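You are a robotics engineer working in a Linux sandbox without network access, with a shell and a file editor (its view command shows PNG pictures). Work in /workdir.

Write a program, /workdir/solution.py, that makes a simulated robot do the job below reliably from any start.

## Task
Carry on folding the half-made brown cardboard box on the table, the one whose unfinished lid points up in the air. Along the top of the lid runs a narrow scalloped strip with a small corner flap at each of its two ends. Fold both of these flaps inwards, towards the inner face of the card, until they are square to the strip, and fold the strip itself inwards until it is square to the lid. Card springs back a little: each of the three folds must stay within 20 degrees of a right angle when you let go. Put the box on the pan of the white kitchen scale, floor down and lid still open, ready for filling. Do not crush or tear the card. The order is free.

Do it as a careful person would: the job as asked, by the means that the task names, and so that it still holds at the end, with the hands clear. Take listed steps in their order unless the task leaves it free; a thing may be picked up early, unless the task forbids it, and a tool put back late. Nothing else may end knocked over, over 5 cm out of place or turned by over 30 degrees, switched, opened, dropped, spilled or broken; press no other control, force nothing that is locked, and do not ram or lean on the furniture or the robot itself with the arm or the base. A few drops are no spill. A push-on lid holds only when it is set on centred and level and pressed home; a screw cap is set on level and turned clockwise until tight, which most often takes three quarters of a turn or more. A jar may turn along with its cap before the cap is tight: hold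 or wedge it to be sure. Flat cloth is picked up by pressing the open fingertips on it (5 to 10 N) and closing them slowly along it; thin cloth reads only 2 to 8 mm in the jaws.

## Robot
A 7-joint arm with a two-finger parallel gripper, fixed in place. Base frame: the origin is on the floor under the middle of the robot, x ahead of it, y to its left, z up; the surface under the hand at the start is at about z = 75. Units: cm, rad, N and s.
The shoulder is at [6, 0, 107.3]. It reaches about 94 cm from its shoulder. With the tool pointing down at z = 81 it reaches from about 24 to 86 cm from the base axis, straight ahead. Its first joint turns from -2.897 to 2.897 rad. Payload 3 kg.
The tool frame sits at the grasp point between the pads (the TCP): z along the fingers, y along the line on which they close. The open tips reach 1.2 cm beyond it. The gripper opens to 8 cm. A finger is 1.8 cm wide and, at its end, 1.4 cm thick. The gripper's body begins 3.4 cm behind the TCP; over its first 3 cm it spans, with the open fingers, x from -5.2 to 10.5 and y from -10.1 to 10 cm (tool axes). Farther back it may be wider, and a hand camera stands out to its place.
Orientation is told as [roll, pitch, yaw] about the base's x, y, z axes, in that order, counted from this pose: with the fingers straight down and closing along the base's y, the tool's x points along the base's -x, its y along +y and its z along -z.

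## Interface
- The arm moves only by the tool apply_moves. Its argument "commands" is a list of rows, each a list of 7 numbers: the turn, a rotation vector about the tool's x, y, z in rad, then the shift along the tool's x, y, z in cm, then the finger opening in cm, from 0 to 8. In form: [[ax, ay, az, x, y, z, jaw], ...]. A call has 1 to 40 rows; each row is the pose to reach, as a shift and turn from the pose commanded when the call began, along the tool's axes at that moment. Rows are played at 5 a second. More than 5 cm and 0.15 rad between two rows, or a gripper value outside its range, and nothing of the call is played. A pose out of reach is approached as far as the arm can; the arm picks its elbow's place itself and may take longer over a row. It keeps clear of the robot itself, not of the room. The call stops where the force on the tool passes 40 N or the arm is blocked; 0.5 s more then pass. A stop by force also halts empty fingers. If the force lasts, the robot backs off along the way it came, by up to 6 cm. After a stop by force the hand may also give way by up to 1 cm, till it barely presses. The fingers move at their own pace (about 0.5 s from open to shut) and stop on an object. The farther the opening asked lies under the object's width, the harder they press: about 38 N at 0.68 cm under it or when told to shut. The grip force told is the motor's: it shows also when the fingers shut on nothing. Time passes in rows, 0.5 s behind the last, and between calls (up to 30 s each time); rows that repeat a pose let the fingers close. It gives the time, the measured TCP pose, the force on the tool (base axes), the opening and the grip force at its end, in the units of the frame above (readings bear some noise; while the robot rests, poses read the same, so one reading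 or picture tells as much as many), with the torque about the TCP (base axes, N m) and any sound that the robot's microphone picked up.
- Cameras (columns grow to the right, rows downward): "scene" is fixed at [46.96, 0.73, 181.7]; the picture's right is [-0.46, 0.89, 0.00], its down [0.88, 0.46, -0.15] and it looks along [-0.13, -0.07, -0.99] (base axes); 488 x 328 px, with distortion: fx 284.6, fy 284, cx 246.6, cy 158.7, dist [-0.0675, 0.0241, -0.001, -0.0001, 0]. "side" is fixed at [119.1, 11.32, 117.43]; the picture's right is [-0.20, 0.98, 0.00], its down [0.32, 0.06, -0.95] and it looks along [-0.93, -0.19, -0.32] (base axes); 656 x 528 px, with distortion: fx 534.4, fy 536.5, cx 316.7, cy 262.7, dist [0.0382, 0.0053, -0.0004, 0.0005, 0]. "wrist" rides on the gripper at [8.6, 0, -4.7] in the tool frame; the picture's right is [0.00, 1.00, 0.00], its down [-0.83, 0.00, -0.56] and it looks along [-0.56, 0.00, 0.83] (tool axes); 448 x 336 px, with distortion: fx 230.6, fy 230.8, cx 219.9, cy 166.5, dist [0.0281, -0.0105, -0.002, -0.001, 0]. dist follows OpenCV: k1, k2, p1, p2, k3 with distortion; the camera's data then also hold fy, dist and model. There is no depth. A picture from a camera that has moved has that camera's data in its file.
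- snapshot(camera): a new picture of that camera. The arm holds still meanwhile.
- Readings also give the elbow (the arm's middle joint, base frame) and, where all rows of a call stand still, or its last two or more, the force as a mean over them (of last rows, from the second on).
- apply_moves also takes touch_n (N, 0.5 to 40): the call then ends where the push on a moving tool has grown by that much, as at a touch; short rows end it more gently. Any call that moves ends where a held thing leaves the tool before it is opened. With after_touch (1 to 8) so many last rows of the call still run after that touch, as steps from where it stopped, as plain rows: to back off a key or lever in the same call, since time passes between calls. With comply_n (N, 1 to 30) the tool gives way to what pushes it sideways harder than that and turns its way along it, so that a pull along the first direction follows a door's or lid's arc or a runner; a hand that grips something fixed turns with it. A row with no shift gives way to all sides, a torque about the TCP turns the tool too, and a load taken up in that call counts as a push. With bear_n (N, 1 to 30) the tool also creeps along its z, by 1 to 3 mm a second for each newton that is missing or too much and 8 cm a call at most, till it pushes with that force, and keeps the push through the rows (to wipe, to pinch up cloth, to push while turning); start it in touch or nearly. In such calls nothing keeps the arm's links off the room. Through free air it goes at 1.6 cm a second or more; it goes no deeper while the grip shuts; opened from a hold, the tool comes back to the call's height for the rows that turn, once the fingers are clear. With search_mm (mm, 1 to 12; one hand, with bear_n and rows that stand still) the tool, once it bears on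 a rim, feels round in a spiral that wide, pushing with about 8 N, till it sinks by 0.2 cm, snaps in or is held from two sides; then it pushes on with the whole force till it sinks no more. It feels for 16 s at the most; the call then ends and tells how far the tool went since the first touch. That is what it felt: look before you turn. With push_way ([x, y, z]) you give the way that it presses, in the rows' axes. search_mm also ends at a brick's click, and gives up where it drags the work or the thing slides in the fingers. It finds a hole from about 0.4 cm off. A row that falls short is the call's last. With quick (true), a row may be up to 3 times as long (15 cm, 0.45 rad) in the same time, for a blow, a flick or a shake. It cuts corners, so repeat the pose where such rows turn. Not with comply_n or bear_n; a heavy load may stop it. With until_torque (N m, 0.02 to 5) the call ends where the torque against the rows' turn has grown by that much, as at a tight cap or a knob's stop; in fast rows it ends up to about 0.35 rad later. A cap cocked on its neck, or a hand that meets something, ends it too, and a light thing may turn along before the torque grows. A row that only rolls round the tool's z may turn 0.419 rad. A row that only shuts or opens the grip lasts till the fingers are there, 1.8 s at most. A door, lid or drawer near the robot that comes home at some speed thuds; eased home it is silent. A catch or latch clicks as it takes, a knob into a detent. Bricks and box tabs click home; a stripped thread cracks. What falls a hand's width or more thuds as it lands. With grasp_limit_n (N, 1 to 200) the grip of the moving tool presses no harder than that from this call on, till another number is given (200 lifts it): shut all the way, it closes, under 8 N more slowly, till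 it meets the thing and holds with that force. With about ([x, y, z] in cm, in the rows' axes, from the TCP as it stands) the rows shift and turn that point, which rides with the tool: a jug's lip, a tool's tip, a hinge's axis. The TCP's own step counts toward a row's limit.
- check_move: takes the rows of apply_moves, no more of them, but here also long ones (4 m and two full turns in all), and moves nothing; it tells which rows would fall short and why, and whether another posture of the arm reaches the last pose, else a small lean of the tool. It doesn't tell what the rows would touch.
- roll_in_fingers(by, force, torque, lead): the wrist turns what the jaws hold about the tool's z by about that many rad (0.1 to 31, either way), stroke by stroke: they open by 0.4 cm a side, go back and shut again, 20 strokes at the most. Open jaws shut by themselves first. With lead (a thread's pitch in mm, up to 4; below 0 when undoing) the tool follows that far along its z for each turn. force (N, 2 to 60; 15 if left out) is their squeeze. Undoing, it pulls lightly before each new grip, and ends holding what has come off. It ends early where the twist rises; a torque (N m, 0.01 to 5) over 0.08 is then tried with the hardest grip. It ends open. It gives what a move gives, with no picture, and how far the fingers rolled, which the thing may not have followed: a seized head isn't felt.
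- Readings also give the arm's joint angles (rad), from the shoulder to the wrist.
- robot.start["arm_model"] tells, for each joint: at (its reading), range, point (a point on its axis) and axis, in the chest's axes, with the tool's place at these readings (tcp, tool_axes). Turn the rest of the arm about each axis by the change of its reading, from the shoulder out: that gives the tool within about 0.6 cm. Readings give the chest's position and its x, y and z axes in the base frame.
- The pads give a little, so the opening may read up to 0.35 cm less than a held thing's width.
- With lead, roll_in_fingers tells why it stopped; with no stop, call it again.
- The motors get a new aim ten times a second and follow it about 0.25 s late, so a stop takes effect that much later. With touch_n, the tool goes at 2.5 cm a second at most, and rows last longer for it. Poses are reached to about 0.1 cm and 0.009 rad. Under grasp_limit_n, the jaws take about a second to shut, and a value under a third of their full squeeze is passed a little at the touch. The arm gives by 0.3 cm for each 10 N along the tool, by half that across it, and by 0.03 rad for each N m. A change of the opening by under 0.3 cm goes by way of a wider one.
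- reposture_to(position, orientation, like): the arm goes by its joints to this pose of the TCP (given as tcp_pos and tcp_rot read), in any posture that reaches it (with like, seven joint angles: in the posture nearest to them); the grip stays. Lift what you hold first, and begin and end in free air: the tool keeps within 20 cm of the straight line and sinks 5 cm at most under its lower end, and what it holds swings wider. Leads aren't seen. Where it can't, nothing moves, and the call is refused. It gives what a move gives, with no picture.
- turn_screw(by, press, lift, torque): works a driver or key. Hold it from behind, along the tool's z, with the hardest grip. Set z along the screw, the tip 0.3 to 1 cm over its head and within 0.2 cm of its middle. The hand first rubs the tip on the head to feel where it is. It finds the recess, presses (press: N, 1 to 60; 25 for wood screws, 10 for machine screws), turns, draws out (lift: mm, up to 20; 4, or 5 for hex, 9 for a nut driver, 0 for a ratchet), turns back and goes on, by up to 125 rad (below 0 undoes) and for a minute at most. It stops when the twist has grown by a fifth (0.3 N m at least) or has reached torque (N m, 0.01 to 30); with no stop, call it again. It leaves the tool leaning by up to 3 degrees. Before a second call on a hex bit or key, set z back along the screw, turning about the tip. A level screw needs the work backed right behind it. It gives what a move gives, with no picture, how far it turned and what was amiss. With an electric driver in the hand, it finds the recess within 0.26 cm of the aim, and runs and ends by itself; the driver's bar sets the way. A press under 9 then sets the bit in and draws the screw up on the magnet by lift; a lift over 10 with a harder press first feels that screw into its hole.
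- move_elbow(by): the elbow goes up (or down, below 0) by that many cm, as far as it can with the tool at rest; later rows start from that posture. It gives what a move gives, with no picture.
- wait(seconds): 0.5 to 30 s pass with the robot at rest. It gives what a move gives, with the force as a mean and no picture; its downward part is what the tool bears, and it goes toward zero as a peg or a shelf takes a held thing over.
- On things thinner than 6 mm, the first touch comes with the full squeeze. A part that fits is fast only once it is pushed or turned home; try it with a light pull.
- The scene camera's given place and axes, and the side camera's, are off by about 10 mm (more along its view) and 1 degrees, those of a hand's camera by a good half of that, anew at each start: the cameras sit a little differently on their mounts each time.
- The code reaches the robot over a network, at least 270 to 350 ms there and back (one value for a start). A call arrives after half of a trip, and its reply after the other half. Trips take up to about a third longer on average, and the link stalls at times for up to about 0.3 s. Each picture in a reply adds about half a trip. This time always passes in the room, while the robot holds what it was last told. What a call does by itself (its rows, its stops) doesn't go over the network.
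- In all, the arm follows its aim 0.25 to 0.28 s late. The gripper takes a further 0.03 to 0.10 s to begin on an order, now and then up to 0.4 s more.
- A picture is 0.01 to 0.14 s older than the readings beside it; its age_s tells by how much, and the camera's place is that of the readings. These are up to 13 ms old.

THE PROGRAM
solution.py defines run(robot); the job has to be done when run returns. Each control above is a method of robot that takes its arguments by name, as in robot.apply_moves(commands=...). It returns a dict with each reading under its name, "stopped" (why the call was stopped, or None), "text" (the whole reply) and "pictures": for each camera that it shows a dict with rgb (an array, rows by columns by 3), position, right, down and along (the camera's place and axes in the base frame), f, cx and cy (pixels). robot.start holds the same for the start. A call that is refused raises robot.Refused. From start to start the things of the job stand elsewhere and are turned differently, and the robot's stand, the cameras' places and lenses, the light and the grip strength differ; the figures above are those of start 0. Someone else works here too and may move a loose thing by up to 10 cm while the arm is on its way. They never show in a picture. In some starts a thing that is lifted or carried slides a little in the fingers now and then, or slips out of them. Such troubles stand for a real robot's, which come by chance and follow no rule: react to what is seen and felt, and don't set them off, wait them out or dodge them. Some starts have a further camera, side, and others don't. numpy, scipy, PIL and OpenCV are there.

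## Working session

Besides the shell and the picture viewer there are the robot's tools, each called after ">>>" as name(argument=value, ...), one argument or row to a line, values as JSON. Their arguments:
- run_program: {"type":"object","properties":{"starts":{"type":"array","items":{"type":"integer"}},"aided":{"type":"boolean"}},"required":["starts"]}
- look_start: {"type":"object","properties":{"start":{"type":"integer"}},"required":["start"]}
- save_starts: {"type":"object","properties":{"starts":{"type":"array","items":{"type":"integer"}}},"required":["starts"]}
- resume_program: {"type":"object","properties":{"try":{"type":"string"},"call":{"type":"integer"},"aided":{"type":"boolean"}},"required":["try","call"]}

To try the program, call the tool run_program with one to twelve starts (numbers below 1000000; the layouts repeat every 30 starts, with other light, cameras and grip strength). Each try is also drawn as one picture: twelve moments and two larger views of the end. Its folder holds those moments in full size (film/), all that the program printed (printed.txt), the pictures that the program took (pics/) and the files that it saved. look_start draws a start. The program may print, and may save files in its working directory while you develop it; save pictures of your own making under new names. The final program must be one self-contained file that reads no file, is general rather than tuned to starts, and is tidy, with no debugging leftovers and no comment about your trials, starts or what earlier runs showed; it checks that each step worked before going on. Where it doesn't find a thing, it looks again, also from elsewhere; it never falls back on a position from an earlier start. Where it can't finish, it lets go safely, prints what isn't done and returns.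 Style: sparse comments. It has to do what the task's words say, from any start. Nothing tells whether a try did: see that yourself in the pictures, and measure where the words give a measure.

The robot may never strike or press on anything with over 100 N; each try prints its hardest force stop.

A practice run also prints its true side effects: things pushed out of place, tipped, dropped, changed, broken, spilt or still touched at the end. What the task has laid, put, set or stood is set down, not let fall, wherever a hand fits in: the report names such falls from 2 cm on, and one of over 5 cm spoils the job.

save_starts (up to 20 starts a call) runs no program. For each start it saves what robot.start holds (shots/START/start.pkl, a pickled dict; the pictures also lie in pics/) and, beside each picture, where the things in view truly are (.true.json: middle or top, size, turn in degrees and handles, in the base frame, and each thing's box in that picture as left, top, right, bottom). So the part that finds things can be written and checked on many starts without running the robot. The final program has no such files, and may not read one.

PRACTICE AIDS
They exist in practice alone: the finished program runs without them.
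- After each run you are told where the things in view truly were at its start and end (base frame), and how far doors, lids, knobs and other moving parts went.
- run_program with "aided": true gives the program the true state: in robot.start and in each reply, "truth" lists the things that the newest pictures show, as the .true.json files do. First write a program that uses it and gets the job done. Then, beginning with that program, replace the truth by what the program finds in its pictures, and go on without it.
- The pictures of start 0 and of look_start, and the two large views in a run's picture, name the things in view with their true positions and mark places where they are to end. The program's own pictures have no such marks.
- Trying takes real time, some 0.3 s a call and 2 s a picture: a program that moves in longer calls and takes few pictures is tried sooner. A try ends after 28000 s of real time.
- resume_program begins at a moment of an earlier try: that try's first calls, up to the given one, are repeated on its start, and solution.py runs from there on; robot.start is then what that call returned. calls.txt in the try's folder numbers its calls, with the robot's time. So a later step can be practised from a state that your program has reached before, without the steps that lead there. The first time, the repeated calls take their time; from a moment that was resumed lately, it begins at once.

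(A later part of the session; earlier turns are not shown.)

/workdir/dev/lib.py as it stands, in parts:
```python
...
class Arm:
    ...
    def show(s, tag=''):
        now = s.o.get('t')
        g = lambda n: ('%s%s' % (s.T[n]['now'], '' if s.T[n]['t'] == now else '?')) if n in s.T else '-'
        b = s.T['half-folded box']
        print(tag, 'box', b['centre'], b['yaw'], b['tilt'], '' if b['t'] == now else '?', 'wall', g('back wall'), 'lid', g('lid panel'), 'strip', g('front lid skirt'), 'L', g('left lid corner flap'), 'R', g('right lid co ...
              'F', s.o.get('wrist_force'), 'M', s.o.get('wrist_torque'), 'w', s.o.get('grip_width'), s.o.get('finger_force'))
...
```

>>> resume_program(
  try="005_start2",
  call=16,
  aided=true,
)

```text
start 2: the program ran to its end; ended at 86 s after 20 calls; force stops 0; side effects: none; picture: runs/007_start2/film.png
truly, at the start (base frame, cm): right lid corner flap middle [46.0, -31.5, 95.9], turned to 10.0 degrees (shut 90.0, open 0.0); left lid corner flap middle [66.1, -36.5, 95.9], turned to 10.0 degrees (shut 90.0, open 0.0); front lid skirt middle [55.9, -34.3, 96.0], turned to 30.0 degrees (shut 90.0, open 0.0); half-folded box middle [58.1, -25.8, 75.0], turned 76.0 degrees; kitchen scale pan top [74.5, 15.0, 76.8], turned -90.0 degrees; lid right locking tongue middle [45.5, -32.1, 92.2], turned to -0.0 degrees (shut 11.0, open 0.0); right lid skirt middle [45.9, -31.3, 87.5], turned to -0.0 degrees (shut 90.0, open 0.0); lid panel middle [56.0, -34.0, 88.0], turned to -0.0 degrees (shut 90.0, open 0.0); lid left locking tongue middle [66.2, -37.3, 92.2], turned to -0.0 degrees (shut 11.0, open 0.0); front right locking tongue middle [51.7, -20.6, 79.6], turned to 25.0 degrees (shut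 25.0, open 0.0); front right corner flap middle [51.3, -20.9, 78.5], turned to 90.0 degrees (shut 90.0, open 0.0); front wall middle [59.6, -20.0, 78.5], turned to 90.0 degrees (shut 90.0, open 0.0); right wall middle [50.3, -23.9, 78.3], turned to 90.0 degrees (shut 90.0, open 0.0); back right locking tongue middle [49.5, -27.3, 79.4], turned to -0.0 degrees (shut 25.0, open 0.0); left lid skirt middle [66.3, -36.4, 87.5], turned to -0.0 degrees (shut 90.0, open 0.0); back right corner flap middle [49.7, -27.8, 78.8], turned to 93.0 degrees (shut 90.0, open 0.0)
truly, at the end (base frame, cm): right lid corner flap middle [66.6, 23.0, 94.3], turned to 89.7 degrees (shut 90.0, open 0.0); left lid corner flap middle [66.6, 6.6, 94.3], turned to 90.6 degrees (shut 90.0, open 0.0); front lid skirt middle [65.8, 14.8, 96.4], turned to 81.9 degrees (shut 90.0, open 0.0); half-folded box middle [74.4, 14.8, 76.8], turned 0.0 degrees; kitchen scale pan top [74.5, 15.0, 76.8], turned -90.0 degrees; lid panel middle [65.2, 14.8, 89.6], turned to 1.2 degrees (shut 90.0, open 0.0); front wall middle [80.4, 14.8, 80.3], turned to 90.0 degrees (shut 90.0, open 0.0); lid right locking tongue middle [64.2, 25.4, 93.8], turned to -0.0 degrees (shut 11.0, open 0.0); lid left locking tongue middle [64.2, 4.2, 93.8], turned to -0.0 degrees (shut 11.0, open 0.0); front right locking tongue middle [77.9, 22.2, 81.4], turned to 25.0 degrees (shut 25.0, open 0.0); front left locking tongue middle [77.9, 7.3, 81.4], turned to 25.0 degrees (shut 25.0, open 0.0); right lid skirt middle [65.3, 25.3, 89.1], turned to -0.1 degrees (shut 90.0, open 0.0); front right corner flap middle [77.5, 22.6, 80.3], turned to 90.0 degrees (shut 90.0, open 0.0); left lid skirt middle [65.3, 4.3, 89.1], turned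 to -0.1 degrees (shut 90.0, open 0.0); front left corner flap middle [77.5, 7.0, 80.3], turned to 90.0 degrees (shut 90.0, open 0.0); right wall middle [74.4, 22.8, 80.1], turned to 90.0 degrees (shut 90.0, open 0.0)
truly, parts that move: right lid corner flap turns from 90 (shut) to 0 (open) degrees: 10 at the start, 10 to 90.3 on the way, 89.7 at the end; left lid corner flap turns from 90 (shut) to 0 (open) degrees: 10 at the start, 10 to 90.9 on the way, 90.6 at the end; front lid skirt turns from 90 (shut) to 0 (open) degrees: 30 at the start, 27.5 to 91.2 on the way, 81.9 at the end; lid right locking tongue turns from 11 (shut) to 0 (open) degrees: -0 at the start, -0 to -0 on the way, -0 at the end; right lid skirt turns from 90 (shut) to 0 (open) degrees: -0 at the start, -0.1 to -0 on the way, -0.1 at the end; lid panel turns from 90 (shut) to 0 (open) degrees: -0 at the start, -0 to 5.2 on the way, 1.2 at the end; lid left locking tongue turns from 11 (shut) to 0 (open) degrees: -0 at the start, -0 to -0 on the way, -0 at the end; front right locking tongue turns from 25 (shut) to 0 (open) degrees: 25 at the start, 25 to 25 on the way, 25 at the end
 the last pose)', 'pictures': {}}
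down box [58.1, -26.7, 75.0] 76.0 0  wall 79.8 lid 0.1 strip 27.5 L 90.9 R 90.3 sk -0.0 -0.0 F [0.1, 0.3, 0.2] M [0.0, -0.03, -0.01] w 0.0 0.0
strip box [58.1, -26.9, 75.1] 77.0 0  wall 76.4 lid 5.2 strip 91.2 L 90.8 R 90.2 sk -0.1 -0.1 F [0.9, 0.3, -0.1] M [0.01, -0.02, 0.02] w 0.0 0.1
up box [58.1, -26.9, 75.0] 77.0 0  wall 76.5 lid 4.4 strip 83.7 L 90.8 R 90.1 sk -0.1 -0.1 F [-1.2, -0.3, -0.7] M [-0.02, 0.0, 0.03] w 0.0 0.0
at wall box [58.1, -26.9, 75.0] 77.0 0  wall 76.5 lid 4.4? strip 83.7 L 90.8 R 90.1 sk -0.1? -0.1? F [0.4, 0.3, 0.6] M [-0.01, 0.0, -0.01] w 5.04 0.0
shut box [58.1, -27.0, 75.1] 77.0 0  wall 76.6 lid 4.4? strip 83.3 L 90.8 R 90.1 sk -0.1? -0.1? F [-0.8, -0.7, -0.3] M [0.02, -0.03, -0.01] w 0.07 16.3
lift box [58.1, -26.9, 78.9] 77.0 0  wall 76.5 lid 4.4? strip 83.1 L 90.7 R 90.0 sk -0.1? -0.1? F [-0.6, -0.8, -0.2] M [0.02, 0.0, -0.02] w 0.07 16.2
[89.8, 90.0, 90.0, 90.0, 25.0]
wait box [58.2, -26.9, 78.9] 77.0 0  wall 76.3 lid 1.7 strip 82.6 L 90.7 R 90.0? sk -0.1 -0.1? F [0.4, 0.0, -0.5] M [0.01, -0.01, 0.02] w 0.07 15.9
over box [74.9, 14.8, 78.9] 0.0 1  wall 75.8 lid 1.4 strip 82.2 L 90.6 R 90.0? sk -0.1? -0.1? F [0.1, -0.2, 0.1] M [-0.03, -0.05, 0.04] w 0.07 16.3
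[ 0.35 -0.03  2.11] [0.164, 0.956, 0.054, 1.168, -0.061, 1.021, 1.799]
STOPPED stopped in row 6: the force on the tool changed by as much as was asked; the commanded pose now lies on the row's line, as far along as the tool got
set box [74.4, 14.8, 76.9] 0.0 0  wall 75.5 lid 1.3 strip 81.9 L 90.6 R 90.0? sk -0.1? -0.1? F [0.8, -0.2, -0.1] M [0.1, 0.02, -0.05] w 0.07 16.3
[-0.07 -0.04  0.11] t: 80.3
tcp_pos: [80.43, 14.96, 82.91]
tcp_rot: [-0.002, -0.005, -1.571]
wrist_force: [0.8, -0.2, -0.1]
wrist_torque: [0.1, 0.02, -0.05]
grip_width: 0.07
finger_force: 16.3
joint angles: [0.164, 0.972, 0.054, 1.194, -0.059, 0.979, 1.798]
elbow: [36.28, 5.4, 118.44]
joints allow a turn about the tool's z of: [0.349, -5.76]
chest position: [-0.0, 0.02, 107.3]
chest axes: [[1.0, 0.0, 0.0], [0.0, 1.0, 0.0], [0.0, 0.0, 1.0]]
stopped in row 6: the force on the tool changed by as much as was asked; the commanded pose now lies on the row's line, as far along as the tool got
open box [74.4, 14.8, 76.8] 0.0 0  wall 75.3 lid 1.2 strip 81.9 L 90.6 R 90.0? sk -0.1? -0.1? F [0.1, 0.2, -0.2] M [0.03, -0.02, 0.0] w 3.97 0.0
end box [74.4, 14.8, 76.8] 0.0 0  wall 75.3? lid 1.2 strip 81.9 L 90.6 R 90.0? sk -0.1 -0.1? F [-0.6, 0.5, -0.1] M [0.01, 0.0, 0.03] w 3.97 0.0
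```

```bash
cd /workdir; sed -n 2,3p runs/007_start2/printed.txt | cut -c1-1500; ls runs/007_start2/pics runs/006_start2/pics | tr '\n' ' '; python3 -c "
from PIL import Image
import glob
f=sorted(glob.glob('runs/006_start2/pics/*wrist.png'))[-1:]+sorted(glob.glob('runs/007_start2/pics/*wrist.png'))[-2:]+['shots/7/pics/000_wrist.png']
W=Image.new('RGB',(1344,1008))
for i,n in enumerate(f): W.paste(Image.open(n).resize((672,504),Image.LANCZOS),(i%2*672,i//2*504))
W.save('/tmp/a.png');print(f)"
```

```text
{'stopped': None, 'text': 'every row is in reach', 'every row is in reach': '', 'pictures': {}}
{'stopped': None, 'text': 'would fall short: row 2, 3 (row 2: the arm is stretched; short by 79.3 cm and 0.0 rad; another posture of the arm reaches the last pose)', 'would fall short': 'row 2, 3 (row 2: the arm is stretched; short by 79.3 cm and 0.0 rad; another posture of the arm reaches the last pose)', 'pictures': {}}
runs/006_start2/pics: 024_side.json 024_side.png 026_wrist.json 026_wrist.png 042_side.json 042_side.png  runs/007_start2/pics: 024_side.json 024_side.png 039_wrist.json 039_wrist.png 040_side.json 040_side.png 045_wrist.json 045_wrist.png ['runs/006_start2/pics/026_wrist.png', 'runs/007_start2/pics/039_wrist.png', 'runs/007_start2/pics/045_wrist.png', 'shots/7/pics/000_wrist.png']
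```

View /tmp/a.png

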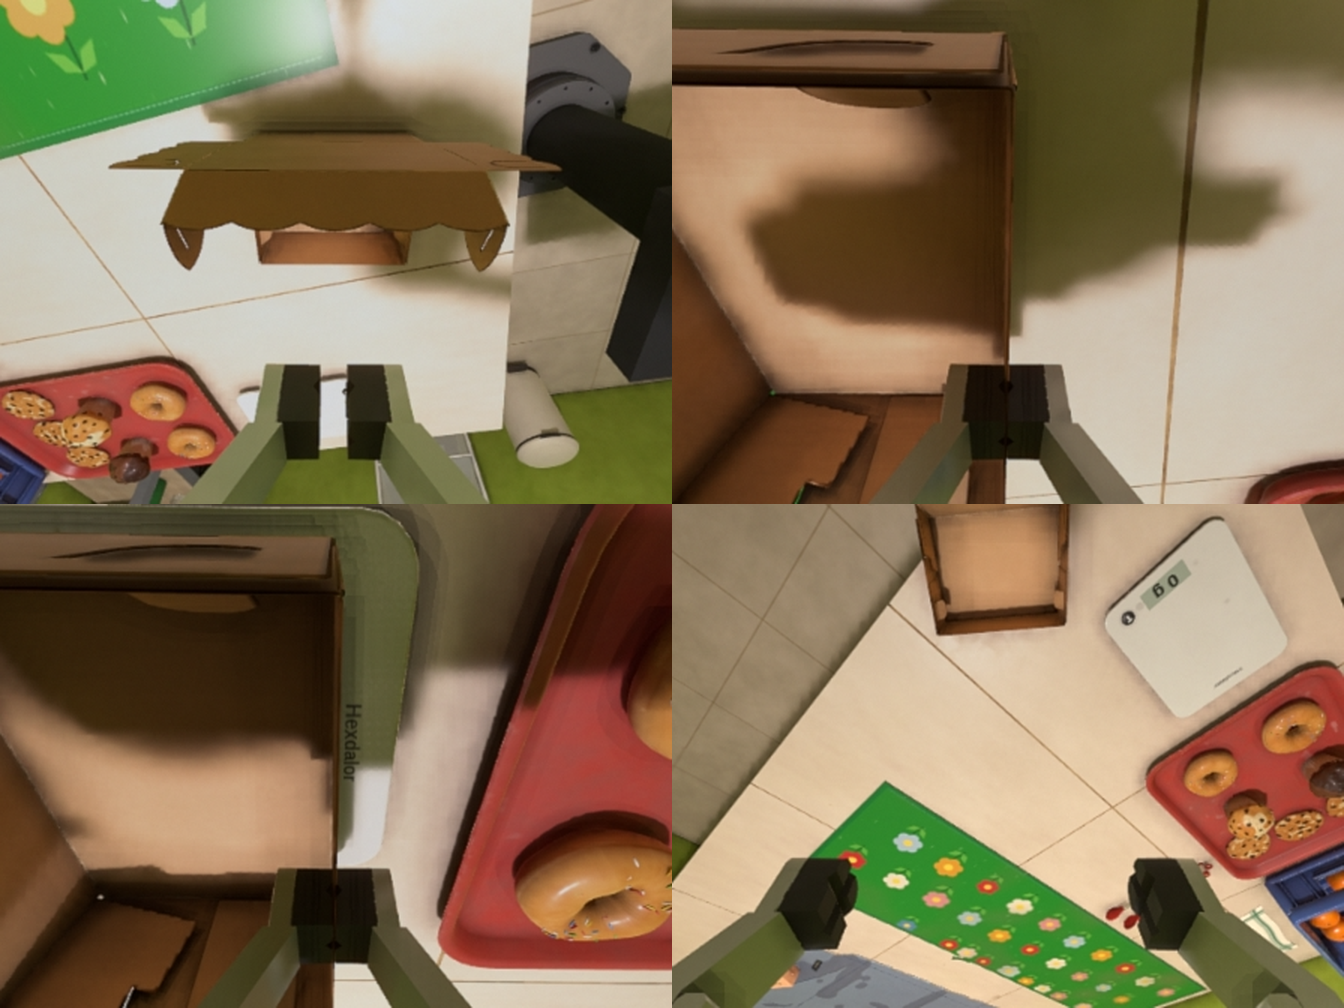

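```bash
cd /workdir/dev; mkdir -p old; mv e?.py lib.py old/
cat > 10_base.py <<'E'
"""Fold the corner flaps and the top strip of the box's lid, then set the box on the kitchen scale.

Units are cm and rad. The box frame has its origin in the middle of the floor, x towards the
front wall and z up; the lid rises from the back wall.
"""
import cv2
import numpy as np
from scipy import ndimage
from scipy.spatial.transform import Rotation

TABLE = 75.0
UP = np.array([0.0, 0.0, 1.0])
deg = np.radians


class Setback(Exception):
    """A step went wrong; the hand is to get clear and the scene is to be looked at anew."""


def turn(vector):
    return Rotation.from_rotvec(np.asarray(vector, float)).as_matrix()


def rotvec(matrix):
    return Rotation.from_matrix(matrix).as_rotvec()


def unit(v):
    return np.asarray(v, float) / np.linalg.norm(v)


def wrap(angle):
    return (angle + np.pi) % (2 * np.pi) - np.pi


def level(angle):
    return np.array([np.cos(angle), np.sin(angle), 0.0])


def bearing(v):
    return np.arctan2(v[1], v[0])


E
cat > 20_arm.py <<'E'
# ---------------------------------------------------------------- the arm

TOOL_DOWN = np.diag([-1.0, 1.0, -1.0])
SHOULDER = np.array([6.0, 0.0, 107.3])
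HEADING_MID, HEADING_SPAN = 0.785, 2.862
CLEAR = TABLE + 31.0


def tool_axes(z, y):
    z = unit(z)
    y = unit(y - (y @ z) * z)
    return np.column_stack([np.cross(y, z), y, z])


def to_polar(pose):
    """Radius, bearing, height, heading within the last joint's range, and tilt."""
    p, R = pose
    axis = np.cross(-UP, R[:, 2])
    tilt = axis * np.arccos(np.clip(-R[2, 2], -1, 1)) / max(np.linalg.norm(axis), 1e-9)
    way = p - SHOULDER
    yaw = bearing((turn(-tilt) @ R @ TOOL_DOWN)[:, 0])
    heading = wrap(yaw - bearing(way) - HEADING_MID) + HEADING_MID
    return np.array([np.hypot(way[0], way[1]), bearing(way), p[2], heading, tilt[0], tilt[1]])


def from_polar(v):
    p = SHOULDER * [1, 1, 0] + v[0] * level(v[1]) + v[2] * UP
    return p, turn([v[4], v[5], 0]) @ turn((v[1] + v[3]) * UP) @ TOOL_DOWN


def wrist_room(poses):
    """How far the last joint stays from its stops along a path; below 0 if it can't follow."""
    headings = np.unwrap([to_polar(pose)[3] for pose in poses])
    return HEADING_SPAN - np.abs(headings - HEADING_MID).max()


def shifted(pose, by):
    return pose[0] + by, pose[1]


class Arm:
    def __init__(self, robot):
        self.robot = robot
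        self.read(robot.start)
        self.jaw = float(np.clip(self.width, 0, 8))

    def read(self, reply):
        self.pose = (np.array(reply["tcp_pos"], float),
                     Rotation.from_euler("xyz", reply["tcp_rot"]).as_matrix() @ TOOL_DOWN)
        self.width = reply["grip_width"]

    def row(self, pose):
        p, R = self.pose
        return [*map(float, rotvec(R.T @ pose[1])), *map(float, R.T @ (pose[0] - p)), self.jaw]

    def follow(self, poses, step=4.0, swing=0.13, touch=None):
        """Move through the poses. Returns True if the move ended at a touch."""
        todo, (p, R) = [], self.pose
        for q, Q in poses:
            w = rotvec(R.T @ Q)
            n = max(1, int(np.ceil(max(np.linalg.norm(q - p) / step, np.linalg.norm(w) / swing))))
            todo += [(p + (q - p) * i / n, R @ turn(w * i / n)) for i in range(1, n + 1)]
            p, R = q, Q
        while todo:
            rows = []
            while todo and len(rows) < 40 and (not rows or np.linalg.norm(rows[-1][:3]) < 2.8):
                last = todo.pop(0)
                rows.append(self.row(last))
            try:
                reply = self.robot.apply_moves(commands=rows, **({"touch_n": touch} if touch else {}))
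            except self.robot.Refused as refusal:
                raise Setback(f"a move was refused: {refusal}")
            self.read(reply)
            if reply["stopped"] and touch and "force" in reply["stopped"]:
                return True
            if reply["stopped"]:
                raise Setback(f"a move was stopped: {reply['stopped']}")
            if np.linalg.norm(self.pose[0] - last[0]) > 1.0 or np.linalg.norm(self.row(last)[:3]) > 0.08:
                raise Setback("a move fell short")
        return False

    def grip(self, opening):
        self.jaw = float(opening)
        for _ in range(3):
            self.read(self.robot.apply_moves(commands=[[0, 0, 0, 0, 0, 0, self.jaw]], grasp_limit_n=15))
            if abs(self.width - opening) < 0.3:
                return
        raise Setback(f"the fingers stopped at {self.width} cm")

    def route(self, goal):
        """Poses that lead to the goal above everything on the table."""
        a, b = to_polar(self.pose), to_polar(goal)
        a[2], b[2] = max(a[2], CLEAR), max(b[2], CLEAR)
        n = int(np.ceil(max(abs(b[3] - a[3]), 2 * abs(b[1] - a[1]), 0.1) / 0.5))
        poses = [from_polar(a + (b - a) * i / n) for i in range(n + 1)]
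        return poses[self.pose[0][2] >= CLEAR:] + [goal] * int(goal[0][2] < CLEAR)

    def travel(self, goal, jaw=None):
        if jaw is not None:
            self.jaw = float(jaw)
        self.follow(self.route(goal), step=4.5, swing=0.14)

    def reaches(self, poses):
        try:
            return "fall short" not in self.robot.check_move(commands=[self.row(p) for p in poses])["text"]
        except self.robot.Refused:
            return False


E
cat > 30_box.py <<'E'
# ---------------------------------------------------------------- the box

X, Y, Z, YAW, ROLL, PITCH, WALL, LID, STRIP, FLAP_L, FLAP_R, SKIRT_L, SKIRT_R = range(13)
FLAP = {-1: FLAP_L, 1: FLAP_R}
SKIRT = {-1: SKIRT_L, 1: SKIRT_R}
HALF_DEPTH, HALF_WIDTH, HEIGHT = 6.0, 8.0, 7.0
LID_LENGTH, LID_HALF, STRIP_WIDTH, STRIP_HALF = 12.3, 8.35, 4.2, 8.2


def half_made(x, y, yaw):
    return np.array([x, y, TABLE, yaw, 0, 0, *deg([-10.5, 0, 30, 10, 10, 0, 0])])


def box_axes(box):
    return turn([box[ROLL], box[PITCH], 0]) @ turn(box[YAW] * UP)


def panel_frames(box):
    """For each panel an origin on its crease, the way across the crease and the way along it."""
    ex, ey, ez = box_axes(box).T
    frames = {"floor": (box[:3], ex, ey),
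              "front": (box[:3] + HALF_DEPTH * ex, ez, ey)}
    origin, lean = box[:3] - HALF_DEPTH * ex, 0.0
    for name, joint, length in (("back", WALL, HEIGHT), ("lid", LID, LID_LENGTH), ("strip", STRIP, 0)):
        lean += box[joint]
        across = np.sin(lean) * ex + np.cos(lean) * ez
        frames[name] = origin, across, ey
        origin = origin + length * across
    for side in (-1, 1):
        frames["side", side] = box[:3] + side * HALF_WIDTH * ey, ez, ex
        for name, parent, half, angle in (("skirt", "lid", LID_HALF, box[SKIRT[side]]),
                                          ("flap", "strip", STRIP_HALF, box[FLAP[side]])):
            origin, along, _ = frames[parent]
            across = np.cos(angle) * side * ey + np.sin(angle) * np.cross(ey, along)
            frames[name, side] = origin + side * half * ey, across, along
    return frames


def changed(box, joint, angle):
    box = box.copy()
    box[joint] = angle
    return box


E
cat > collect.py <<'E'
import pickle, time
def view_pose(centre, heading, out=14.0, height=40.0):
    way = centre - SHOULDER
    R = turn((bearing(way) + heading) * UP) @ TOOL_DOWN
    p = centre + R[:, 0] * (out - 8.6) + (height - 4.7) * UP
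    lean = turn(np.cross(level(bearing(way)), UP) * np.clip((np.hypot(*way[:2]) - 55) / 55, 0, 0.4))
    pivot = centre + 15 * UP
    return pivot + lean @ (p - pivot), lean @ R

class Rec:
    def __init__(s, robot):
        s.r = robot; s.start = robot.start; s.Refused = robot.Refused; s.T = {}; s.log = []; s.note(robot.start); s.tag = 'start'
    def note(s, o):
        for t in o.get('truth') or []: s.T[t['name']] = dict(t, t=time.time())
        return o
    def __getattr__(s, n):
        return lambda **k: s.note(getattr(s.r, n)(**k))
    def shot(s, arm, cam='wrist'):
        o = s.snapshot(camera=cam)
        s.log.append(dict(tag=s.tag, cam=cam, pic=o['pictures'][cam], pose=arm.pose, width=arm.width, T=dict(s.T), box=s.box(), seen=[t['name'] for t in o['truth']]))
    def box(s):
        T = s.T; b = T['half-folded box']; g = lambda n, d: T[n]['now'] if n in T else d
        ax = T['front lid skirt']['axis']; yaw = deg(b['yaw']); y2 = bearing(ax) - np.pi / 2
        yaw += wrap(y2 - yaw) / 2
        return np.array([*b['centre'], yaw, 0, 0, *deg([g('back wall', 79.5) - 90, g('lid panel', 0), g('front lid skirt', 30), g('left lid corner flap', 10), g('right lid corner flap', 10), g('left lid skirt', 0), g('right lid skirt', 0)])])

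def run(robot):
    r = Rec(robot); arm = Arm(r)
    try: job(r, arm)
    finally: pickle.dump(dict(start={k: v for k, v in robot.start.items()}, log=r.log), open('rec.pkl', 'wb'))

def job(r, arm):
    def survey(tag):
        r.tag = tag; box = r.box(); c = box[:3] - 4 * level(box[YAW])
        hs = [-1.2, .8, 2.8]
        if to_polar(arm.pose)[3] > .8: hs.reverse()
        for h in hs:
            arm.travel(view_pose(c, h), jaw=8); r.shot(arm)
        box = r.box(); print(tag, box[:3].round(1), np.degrees(box[3:]).round(1)); return box
    def pick(options):
        for o in sorted(options, key=lambda o: -wrist_room(o)):
            if arm.reaches(arm.route(o[0]) + o[1::max(1, len(o) // 6)] + o[-1:]): return o
            print('not reached', wrist_room(o))
        raise Setback('reach')
    box = survey('s0')
    for side in (1, -1):
        def pose(angle, flip, lift=0.0, h=3.0):
            o, across, along = panel_frames(changed(box, FLAP[side], angle))['flap', side]
            return o + h * along + 2.9 * across + lift * UP, tool_axes(-along, flip * np.cross(across, along))
        a0 = box[FLAP[side]]
        path = pick([[pose(a0, f, h=10), pose(a0, f)] + [pose(a, f, .3) for a in [*np.linspace(a0, deg(103), 18), deg(96), deg(90)]] for f in (1, -1)])
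        arm.travel(path[0], jaw=5); r.tag = 'pre%d' % side; r.shot(arm)
        arm.follow([path[1]], step=1.5); r.tag = 'at%d' % side; r.shot(arm)
        arm.grip(0); arm.follow(path[2:]); arm.grip(3)
        arm.follow([shifted(arm.pose, -7 * arm.pose[1][:, 2])], step=2)
        box = survey('f%d' % side)
    def pose(angle, flip, lift=0.0):
        o, across, along = panel_frames(changed(box, STRIP, angle))['strip']
        return o + STRIP_WIDTH * across + (1.2 + lift) * UP, tool_axes(-UP, flip * along)
    a0 = box[STRIP]
    path = pick([[pose(a0, f, 6), pose(a0, f, .5)] + [pose(a, f) for a in np.linspace(a0, deg(92), 18)] for f in (1, -1)])
    arm.travel(path[0]); arm.grip(0); r.tag = 'prestrip'; r.shot(arm)
    arm.follow(path[1:], step=1.5); print('pressed', np.degrees(r.box()[6:]).round(1))
    arm.follow([shifted(arm.pose, 6 * UP)], step=1)
    box = survey('strip')
    pan = np.array(r.T['kitchen scale pan']['top']); syaw = deg(r.T['kitchen scale pan']['yaw'])
    r.tag = 'scale'; r.shot(arm, 'scene')
    arm.travel(view_pose(pan, 0.0, out=16)); r.shot(arm)
    pan = np.array(r.T['kitchen scale pan']['top']); box = r.box()
    def hold(c, yaw, flip): return c + 6 * level(yaw) + 6 * UP, tool_axes(-UP, flip * level(yaw))
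    opts = []
    for flip in (1, -1):
        for goal in (syaw + np.pi / 2, syaw - np.pi / 2):
            d = wrap(goal - box[YAW]); ex = level(box[YAW]); g = hold(box[:3], box[YAW], flip)
            a, b = box[:3] + 4 * UP, pan + 2.2 * UP
            p = [shifted(g, 22 * UP + 4 * ex), shifted(g, 6 * UP + 4 * ex), shifted(g, 3 * UP), g]
            p += [hold(a + (b - a) * t, box[YAW] + d * min(1, t / .7), flip) for t in np.linspace(0, 1, 11)] + [hold(pan, goal, flip)]
            if wrist_room(p) > .25: opts.append((abs(d), p, goal))
    for _, p, goal in sorted(opts, key=lambda o: o[0]):
        if arm.reaches(arm.route(p[0]) + p[1:]): break
        print('carry not reached')
    arm.travel(p[0], jaw=5); arm.follow(p[1:4], step=2); r.tag = 'atwall'; r.shot(arm)
    arm.grip(0); arm.follow([p[4]], step=.7); r.tag = 'lifted'; r.shot(arm); print('w', arm.width)
    arm.follow(p[5:-1], step=2, swing=.07); r.tag = 'over'; r.shot(arm); r.shot(arm, 'scene'); print('w', arm.width, r.box()[:3])
    arm.follow([shifted(p[-1], .6 * UP)], step=.4); print(arm.follow([shifted(p[-1], -.5 * UP)], step=.1, touch=2.5), arm.pose[0] - p[-1][0])
    arm.grip(4); ex = level(goal)
    arm.follow([shifted(arm.pose, v) for v in (3 * UP, 6 * UP + 3 * ex, 22 * UP + 3 * ex)], step=2)
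    box = survey('end')
    for i in range(3):
        r.wait(seconds=30); r.snapshot(camera='wrist'); print(np.degrees(r.box()[6:]).round(1))
E
cat 10_base.py 20_arm.py 30_box.py collect.py > ../solution.py
```

```text
(no output)
```

>>> run_program(
  starts=[6,9,19],
  aided=true,
)

```text
start 6: the program crashed; ended at 0 s after 0 calls; force stops 0; side effects: none; picture: runs/008_start6/film.png
truly, at the start (base frame, cm): right lid corner flap middle [42.5, 60.6, 95.9], turned to 10.0 degrees (shut 90.0, open 0.0); left lid corner flap middle [49.1, 41.0, 95.9], turned to 10.0 degrees (shut 90.0, open 0.0); front lid skirt middle [45.5, 50.7, 96.0], turned to 30.0 degrees (shut 90.0, open 0.0); half-folded box middle [53.8, 53.5, 75.0], turned 19.0 degrees; kitchen scale pan top [25.0, 74.7, 76.8], turned 0.0 degrees; lid left locking tongue middle [48.5, 40.5, 92.2], turned to -0.0 degrees (shut 11.0, open 0.0); left lid skirt middle [49.3, 40.9, 87.5], turned to -0.0 degrees (shut 90.0, open 0.0)
truly, at the end (base frame, cm): right lid corner flap middle [42.5, 60.6, 95.9], turned to 10.0 degrees (shut 90.0, open 0.0); left lid corner flap middle [49.1, 41.0, 95.9], turned to 10.0 degrees (shut 90.0, open 0.0); front lid skirt middle [45.5, 50.7, 96.0], turned to 30.0 degrees (shut 90.0, open 0.0); half-folded box middle [53.8, 53.5, 75.0], turned 19.0 degrees; kitchen scale pan top [25.0, 74.7, 76.8], turned 0.0 degrees; lid left locking tongue middle [48.5, 40.5, 92.2], turned to -0.0 degrees (shut 11.0, open 0.0); left lid skirt middle [49.3, 40.9, 87.5], turned to -0.0 degrees (shut 90.0, open 0.0)
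truly, parts that move: right lid corner flap turns from 90 (shut) to 0 (open) degrees: 10 at the start, 10 to 10 on the way, 10 at the end; left lid corner flap turns from 90 (shut) to 0 (open) degrees: 10 at the start, 10 to 10 on the way, 10 at the end; front lid skirt turns from 90 (shut) to 0 (open) degrees: 30 at the start, 30 to 30 on the way, 30 at the end; lid left locking tongue turns from 11 (shut) to 0 (open) degrees: -0 at the start, -0 to -0 on the way, -0 at the end; left lid skirt turns from 90 (shut) to 0 (open) degrees: -0 at the start, -0 to -0 on the way, -0 at the end
Traceback (most recent call last):
  File "solution.py", line 225, in run
    try: job(r, arm)
         ~~~^^^^^^^^
  File "solution.py", line 241, in job
    box = survey('s0')
  File "solution.py", line 234, in survey
    arm.travel(view_pose(c, h), jaw=8); r.shot(arm)
    ~~~~~~~~~~^^^^^^^^^^^^^^^^^^^^^^^^
  File "solution.py", line 144, in travel
    self.follow(self.route(goal), step=4.5, swing=0.14)
                ~~~~~~~~~~^^^^^^
  File "solution.py", line 139, in route
    return poses[self.pose[0][2] >= CLEAR:] + [goal] * int(goal[0][2] < CLEAR)
           ~~~~~^^^^^^^^^^^^^^^^^^^^^^^^^^^
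TypeError: slice indices must be integers or None or have an __index__ method

start 9: the program crashed; ended at 0 s after 0 calls; force stops 0; side effects: none; picture: runs/008_start9/film.png
truly, at the start (base frame, cm): right lid corner flap middle [56.3, 17.2, 95.9], turned to 10.0 degrees (shut 90.0, open 0.0); left lid corner flap middle [37.8, 26.4, 95.9], turned to 10.0 degrees (shut 90.0, open 0.0); front lid skirt middle [47.2, 22.1, 96.0], turned to 30.0 degrees (shut 90.0, open 0.0); half-folded box middle [43.3, 14.2, 75.0], turned -116.0 degrees; kitchen scale pan top [41.5, 55.7, 76.8], turned -45.0 degrees; lid right locking tongue middle [56.9, 17.8, 92.2], turned to -0.0 degrees (shut 11.0, open 0.0); right lid skirt middle [56.5, 17.0, 87.5], turned to -0.0 degrees (shut 90.0, open 0.0); front right locking tongue middle [48.5, 7.8, 79.6], turned to 25.0 degrees (shut 25.0, open 0.0); lid panel middle [47.0, 21.8, 88.0], turned to -0.0 degrees (shut 90.0, open 0.0); front right corner flap middle [49.0, 8.0, 78.5], turned to 90.0 degrees (shut 90.0, open 0.0); right wall middle [50.5, 10.7, 78.3], turned to 90.0 degrees (shut 90.0, open 0.0); front wall middle [40.7, 8.8, 78.5], turned to 90.0 degrees (shut 90.0, open 0.0); back right corner flap middle [52.0, 14.4, 78.8], turned to 93.0 degrees (shut 90.0, open 0.0); left lid skirt middle [37.6, 26.3, 87.5], turned to -0.0 degrees (shut 90.0, open 0.0); back wall middle [46.3, 20.2, 78.5], turned to 79.5 degrees (shut 90.0, open 0.0); front left corner flap middle [35.0, 14.9, 78.5], turned to 90.0 degrees (shut 90.0, open 0.0)
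truly, at the end (base frame, cm): right lid corner flap middle [56.3, 17.2, 95.9], turned to 10.0 degrees (shut 90.0, open 0.0); left lid corner flap middle [37.8, 26.4, 95.9], turned to 10.0 degrees (shut 90.0, open 0.0); front lid skirt middle [47.2, 22.1, 96.0], turned to 30.0 degrees (shut 90.0, open 0.0); half-folded box middle [43.3, 14.2, 75.0], turned -116.0 degrees; kitchen scale pan top [41.5, 55.7, 76.8], turned -45.0 degrees; lid right locking tongue middle [56.9, 17.8, 92.2], turned to -0.0 degrees (shut 11.0, open 0.0); right lid skirt middle [56.5, 17.0, 87.5], turned to -0.0 degrees (shut 90.0, open 0.0); front right locking tongue middle [48.5, 7.8, 79.6], turned to 25.0 degrees (shut 25.0, open 0.0); lid panel middle [47.0, 21.8, 88.0], turned to -0.0 degrees (shut 90.0, open 0.0); front right corner flap middle [49.0, 8.0, 78.5], turned to 90.0 degrees (shut 90.0, open 0.0); right wall middle [50.5, 10.7, 78.3], turned to 90.0 degrees (shut 90.0, open 0.0); front wall middle [40.7, 8.8, 78.5], turned to 90.0 degrees (shut 90.0, open 0.0); back right corner flap middle [52.0, 14.4, 78.8], turned to 93.0 degrees (shut 90.0, open 0.0); left lid skirt middle [37.6, 26.3, 87.5], turned to -0.0 degrees (shut 90.0, open 0.0); back wall middle [46.3, 20.2, 78.5], turned to 79.5 degrees (shut 90.0, open 0.0); front left corner flap middle [35.0, 14.9, 78.5], turned to 90.0 degrees (shut 90.0, open 0.0)
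truly, parts that move: right lid corner flap turns from 90 (shut) to 0 (open) degrees: 10 at the start, 10 to 10 on the way, 10 at the end; left lid corner flap turns from 90 (shut) to 0 (open) degrees: 10 at the start, 10 to 10 on the way, 10 at the end; front lid skirt turns from 90 (shut) to 0 (open) degrees: 30 at the start, 30 to 30 on the way, 30 at the end; lid right locking tongue turns from 11 (shut) to 0 (open) degrees: -0 at the start, -0 to -0 on the way, -0 at the end; right lid skirt turns from 90 (shut) to 0 (open) degrees: -0 at the start, -0 to -0 on the way, -0 at the end; front right locking tongue turns from 25 (shut) to 0 (open) degrees: 25 at the start, 25 to 25 on the way, 25 at the end; lid panel turns from 90 (shut) to 0 (open) degrees: -0 at the start, -0 to -0 on the way, -0 at the end; front right corner flap turns from 90 (shut) to 0 (open) degrees: 90 at the start, 90 to 90 on the way, 90 at the end
Traceback (most recent call last):
  File "solution.py", line 225, in run
    try: job(r, arm)
         ~~~^^^^^^^^
  File "solution.py", line 241, in job
    box = survey('s0')
  File "solution.py", line 234, in survey
    arm.travel(view_pose(c, h), jaw=8); r.shot(arm)
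    ~~~~~~~~~~^^^^^^^^^^^^^^^^^^^^^^^^
  File "solution.py", line 144, in travel
    self.follow(self.route(goal), step=4.5, swing=0.14)
                ~~~~~~~~~~^^^^^^
  File "solution.py", line 139, in route
    return poses[self.pose[0][2] >= CLEAR:] + [goal] * int(goal[0][2] < CLEAR)
           ~~~~~^^^^^^^^^^^^^^^^^^^^^^^^^^^
TypeError: slice indices must be integers or None or have an __index__ method

start 19: the program crashed; ended at 0 s after 0 calls; force stops 0; side effects: none; picture: runs/008_start19/film.png
truly, at the start (base frame, cm): right lid corner flap middle [26.1, -30.0, 95.9], turned to 10.0 degrees (shut 90.0, open 0.0); left lid corner flap middle [29.7, -50.4, 95.9], turned to 10.0 degrees (shut 90.0, open 0.0); front lid skirt middle [27.5, -40.3, 96.0], turned to 30.0 degrees (shut 90.0, open 0.0); half-folded box middle [36.2, -38.8, 75.0], turned 10.0 degrees; kitchen scale pan top [67.4, 10.0, 76.8], turned -90.0 degrees; lid right locking tongue middle [25.3, -29.9, 92.2], turned to -0.0 degrees (shut 11.0, open 0.0); right lid skirt middle [26.2, -29.8, 87.5], turned to -0.0 degrees (shut 90.0, open 0.0); lid panel middle [27.9, -40.2, 88.0], turned to -0.0 degrees (shut 90.0, open 0.0); front right locking tongue middle [38.4, -30.9, 79.6], turned to 25.0 degrees (shut 25.0, open 0.0); front right corner flap middle [37.9, -30.6, 78.5], turned to 90.0 degrees (shut 90.0, open 0.0); right wall middle [34.8, -30.9, 78.3], turned to 90.0 degrees (shut 90.0, open 0.0); lid left locking tongue middle [29.0, -50.8, 92.2], turned to -0.0 degrees (shut 11.0, open 0.0); front wall middle [42.1, -37.8, 78.5], turned to 90.0 degrees (shut 90.0, open 0.0); back right corner flap middle [31.0, -31.9, 78.8], turned to 93.0 degrees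 (shut 90.0, open 0.0); left lid skirt middle [29.8, -50.6, 87.5], turned to -0.0 degrees (shut 90.0, open 0.0); front left locking tongue middle [40.9, -45.5, 79.6], turned to 25.0 degrees (shut 25.0, open 0.0)
truly, at the end (base frame, cm): right lid corner flap middle [26.1, -30.0, 95.9], turned to 10.0 degrees (shut 90.0, open 0.0); left lid corner flap middle [29.7, -50.4, 95.9], turned to 10.0 degrees (shut 90.0, open 0.0); front lid skirt middle [27.5, -40.3, 96.0], turned to 30.0 degrees (shut 90.0, open 0.0); half-folded box middle [36.2, -38.8, 75.0], turned 10.0 degrees; kitchen scale pan top [67.4, 10.0, 76.8], turned -90.0 degrees; lid right locking tongue middle [25.3, -29.9, 92.2], turned to -0.0 degrees (shut 11.0, open 0.0); right lid skirt middle [26.2, -29.8, 87.5], turned to -0.0 degrees (shut 90.0, open 0.0); lid panel middle [27.9, -40.2, 88.0], turned to -0.0 degrees (shut 90.0, open 0.0); front right locking tongue middle [38.4, -30.9, 79.6], turned to 25.0 degrees (shut 25.0, open 0.0); front right corner flap middle [37.9, -30.6, 78.5], turned to 90.0 degrees (shut 90.0, open 0.0); right wall middle [34.8, -30.9, 78.3], turned to 90.0 degrees (shut 90.0, open 0.0); lid left locking tongue middle [29.0, -50.8, 92.2], turned to -0.0 degrees (shut 11.0, open 0.0); front wall middle [42.1, -37.8, 78.5], turned to 90.0 degrees (shut 90.0, open 0.0); back right corner flap middle [31.0, -31.9, 78.8], turned to 93.0 degrees (shut 90.0, open 0.0); left lid skirt middle [29.8, -50.6, 87.5], turned to -0.0 degrees (shut 90.0, open 0.0); front left locking tongue middle [40.9, -45.5, 79.6], turned to 25.0 degrees (shut 25.0, open 0.0)
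truly, parts that move: right lid corner flap turns from 90 (shut) to 0 (open) degrees: 10 at the start, 10 to 10 on the way, 10 at the end; left lid corner flap turns from 90 (shut) to 0 (open) degrees: 10 at the start, 10 to 10 on the way, 10 at the end; front lid skirt turns from 90 (shut) to 0 (open) degrees: 30 at the start, 30 to 30 on the way, 30 at the end; lid right locking tongue turns from 11 (shut) to 0 (open) degrees: -0 at the start, -0 to -0 on the way, -0 at the end; right lid skirt turns from 90 (shut) to 0 (open) degrees: -0 at the start, -0 to -0 on the way, -0 at the end; lid panel turns from 90 (shut) to 0 (open) degrees: -0 at the start, -0 to -0 on the way, -0 at the end; front right locking tongue turns from 25 (shut) to 0 (open) degrees: 25 at the start, 25 to 25 on the way, 25 at the end; front right corner flap turns from 90 (shut) to 0 (open) degrees: 90 at the start, 90 to 90 on the way, 90 at the end
Traceback (most recent call last):
  File "solution.py", line 225, in run
    try: job(r, arm)
         ~~~^^^^^^^^
  File "solution.py", line 241, in job
    box = survey('s0')
  File "solution.py", line 234, in survey
    arm.travel(view_pose(c, h), jaw=8); r.shot(arm)
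    ~~~~~~~~~~^^^^^^^^^^^^^^^^^^^^^^^^
  File "solution.py", line 144, in travel
    self.follow(self.route(goal), step=4.5, swing=0.14)
                ~~~~~~~~~~^^^^^^
  File "solution.py", line 139, in route
    return poses[self.pose[0][2] >= CLEAR:] + [goal] * int(goal[0][2] < CLEAR)
           ~~~~~^^^^^^^^^^^^^^^^^^^^^^^^^^^
TypeError: slice indices must be integers or None or have an __index__ method
```

```bash
cd /workdir/dev; sed -i 's/return poses\[self.pose\[0\]\[2\] >= CLEAR:\]/return poses[int(self.pose[0][2] >= CLEAR):]/' 20_arm.py
cat > mock.py <<'E'
import pickle, json, glob, sys, os, runpy, numpy as np
from scipy.spatial.transform import Rotation as Ro
R0 = np.diag([-1., 1, -1])
class Mock:
    class Refused(Exception): pass
    def __init__(s, n):
        s.start = pickle.load(open(f'/workdir/shots/{n}/start.pkl', 'rb')); T = {}
        for f in glob.glob(f'/workdir/shots/{n}/pics/*.true.json'):
            for t in json.load(open(f))['things']: T[t['name']] = t
        s.start['truth'] = list(T.values()); s.p = np.array(s.start['tcp_pos']); s.R = Ro.from_euler('xyz', s.start['tcp_rot']).as_matrix() @ R0; s.w = 8; s.rows = 0
    def rep(s): return dict(s.start, tcp_pos=list(s.p), tcp_rot=list(Ro.from_matrix(s.R @ R0).as_euler('xyz')), grip_width=s.w)
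    def apply_moves(s, commands, **k):
        assert 1 <= len(commands) <= 40; last = np.zeros(7); json.dumps(commands)
        for r in map(np.array, commands):
            assert np.linalg.norm(r[3:6] - last[3:6]) <= 5 and (Ro.from_rotvec(last[:3]).inv() * Ro.from_rotvec(r[:3])).magnitude() <= .15 and 0 <= r[6] <= 8; last = r
        s.p = s.p + s.R @ last[3:6]; s.R = s.R @ Ro.from_rotvec(last[:3]).as_matrix(); s.w = last[6]; s.rows += len(commands); return s.rep()
    def check_move(s, commands): assert len(commands) <= 40; return dict(text='every row is in reach')
    def snapshot(s, camera): return dict(pictures={camera: s.start['pictures'][camera]}, truth=s.start['truth'])
    def wait(s, seconds): return s.rep()
if __name__ == '__main__':
    os.chdir('/tmp')
    for n in sys.argv[1:]:
        m = Mock(int(n)); runpy.run_path('/workdir/solution.py')['run'](m); print('rows', m.rows)
E
cat 10_base.py 20_arm.py 30_box.py collect.py > ../solution.py; python3 mock.py 6 9 19 | tail -4
```

```text
[-10.5  -0.   30.   10.   10.   -0.   -0. ]
[-10.5  -0.   30.   10.   10.   -0.   -0. ]
[-10.5  -0.   30.   10.   10.   -0.   -0. ]
rows 466
```

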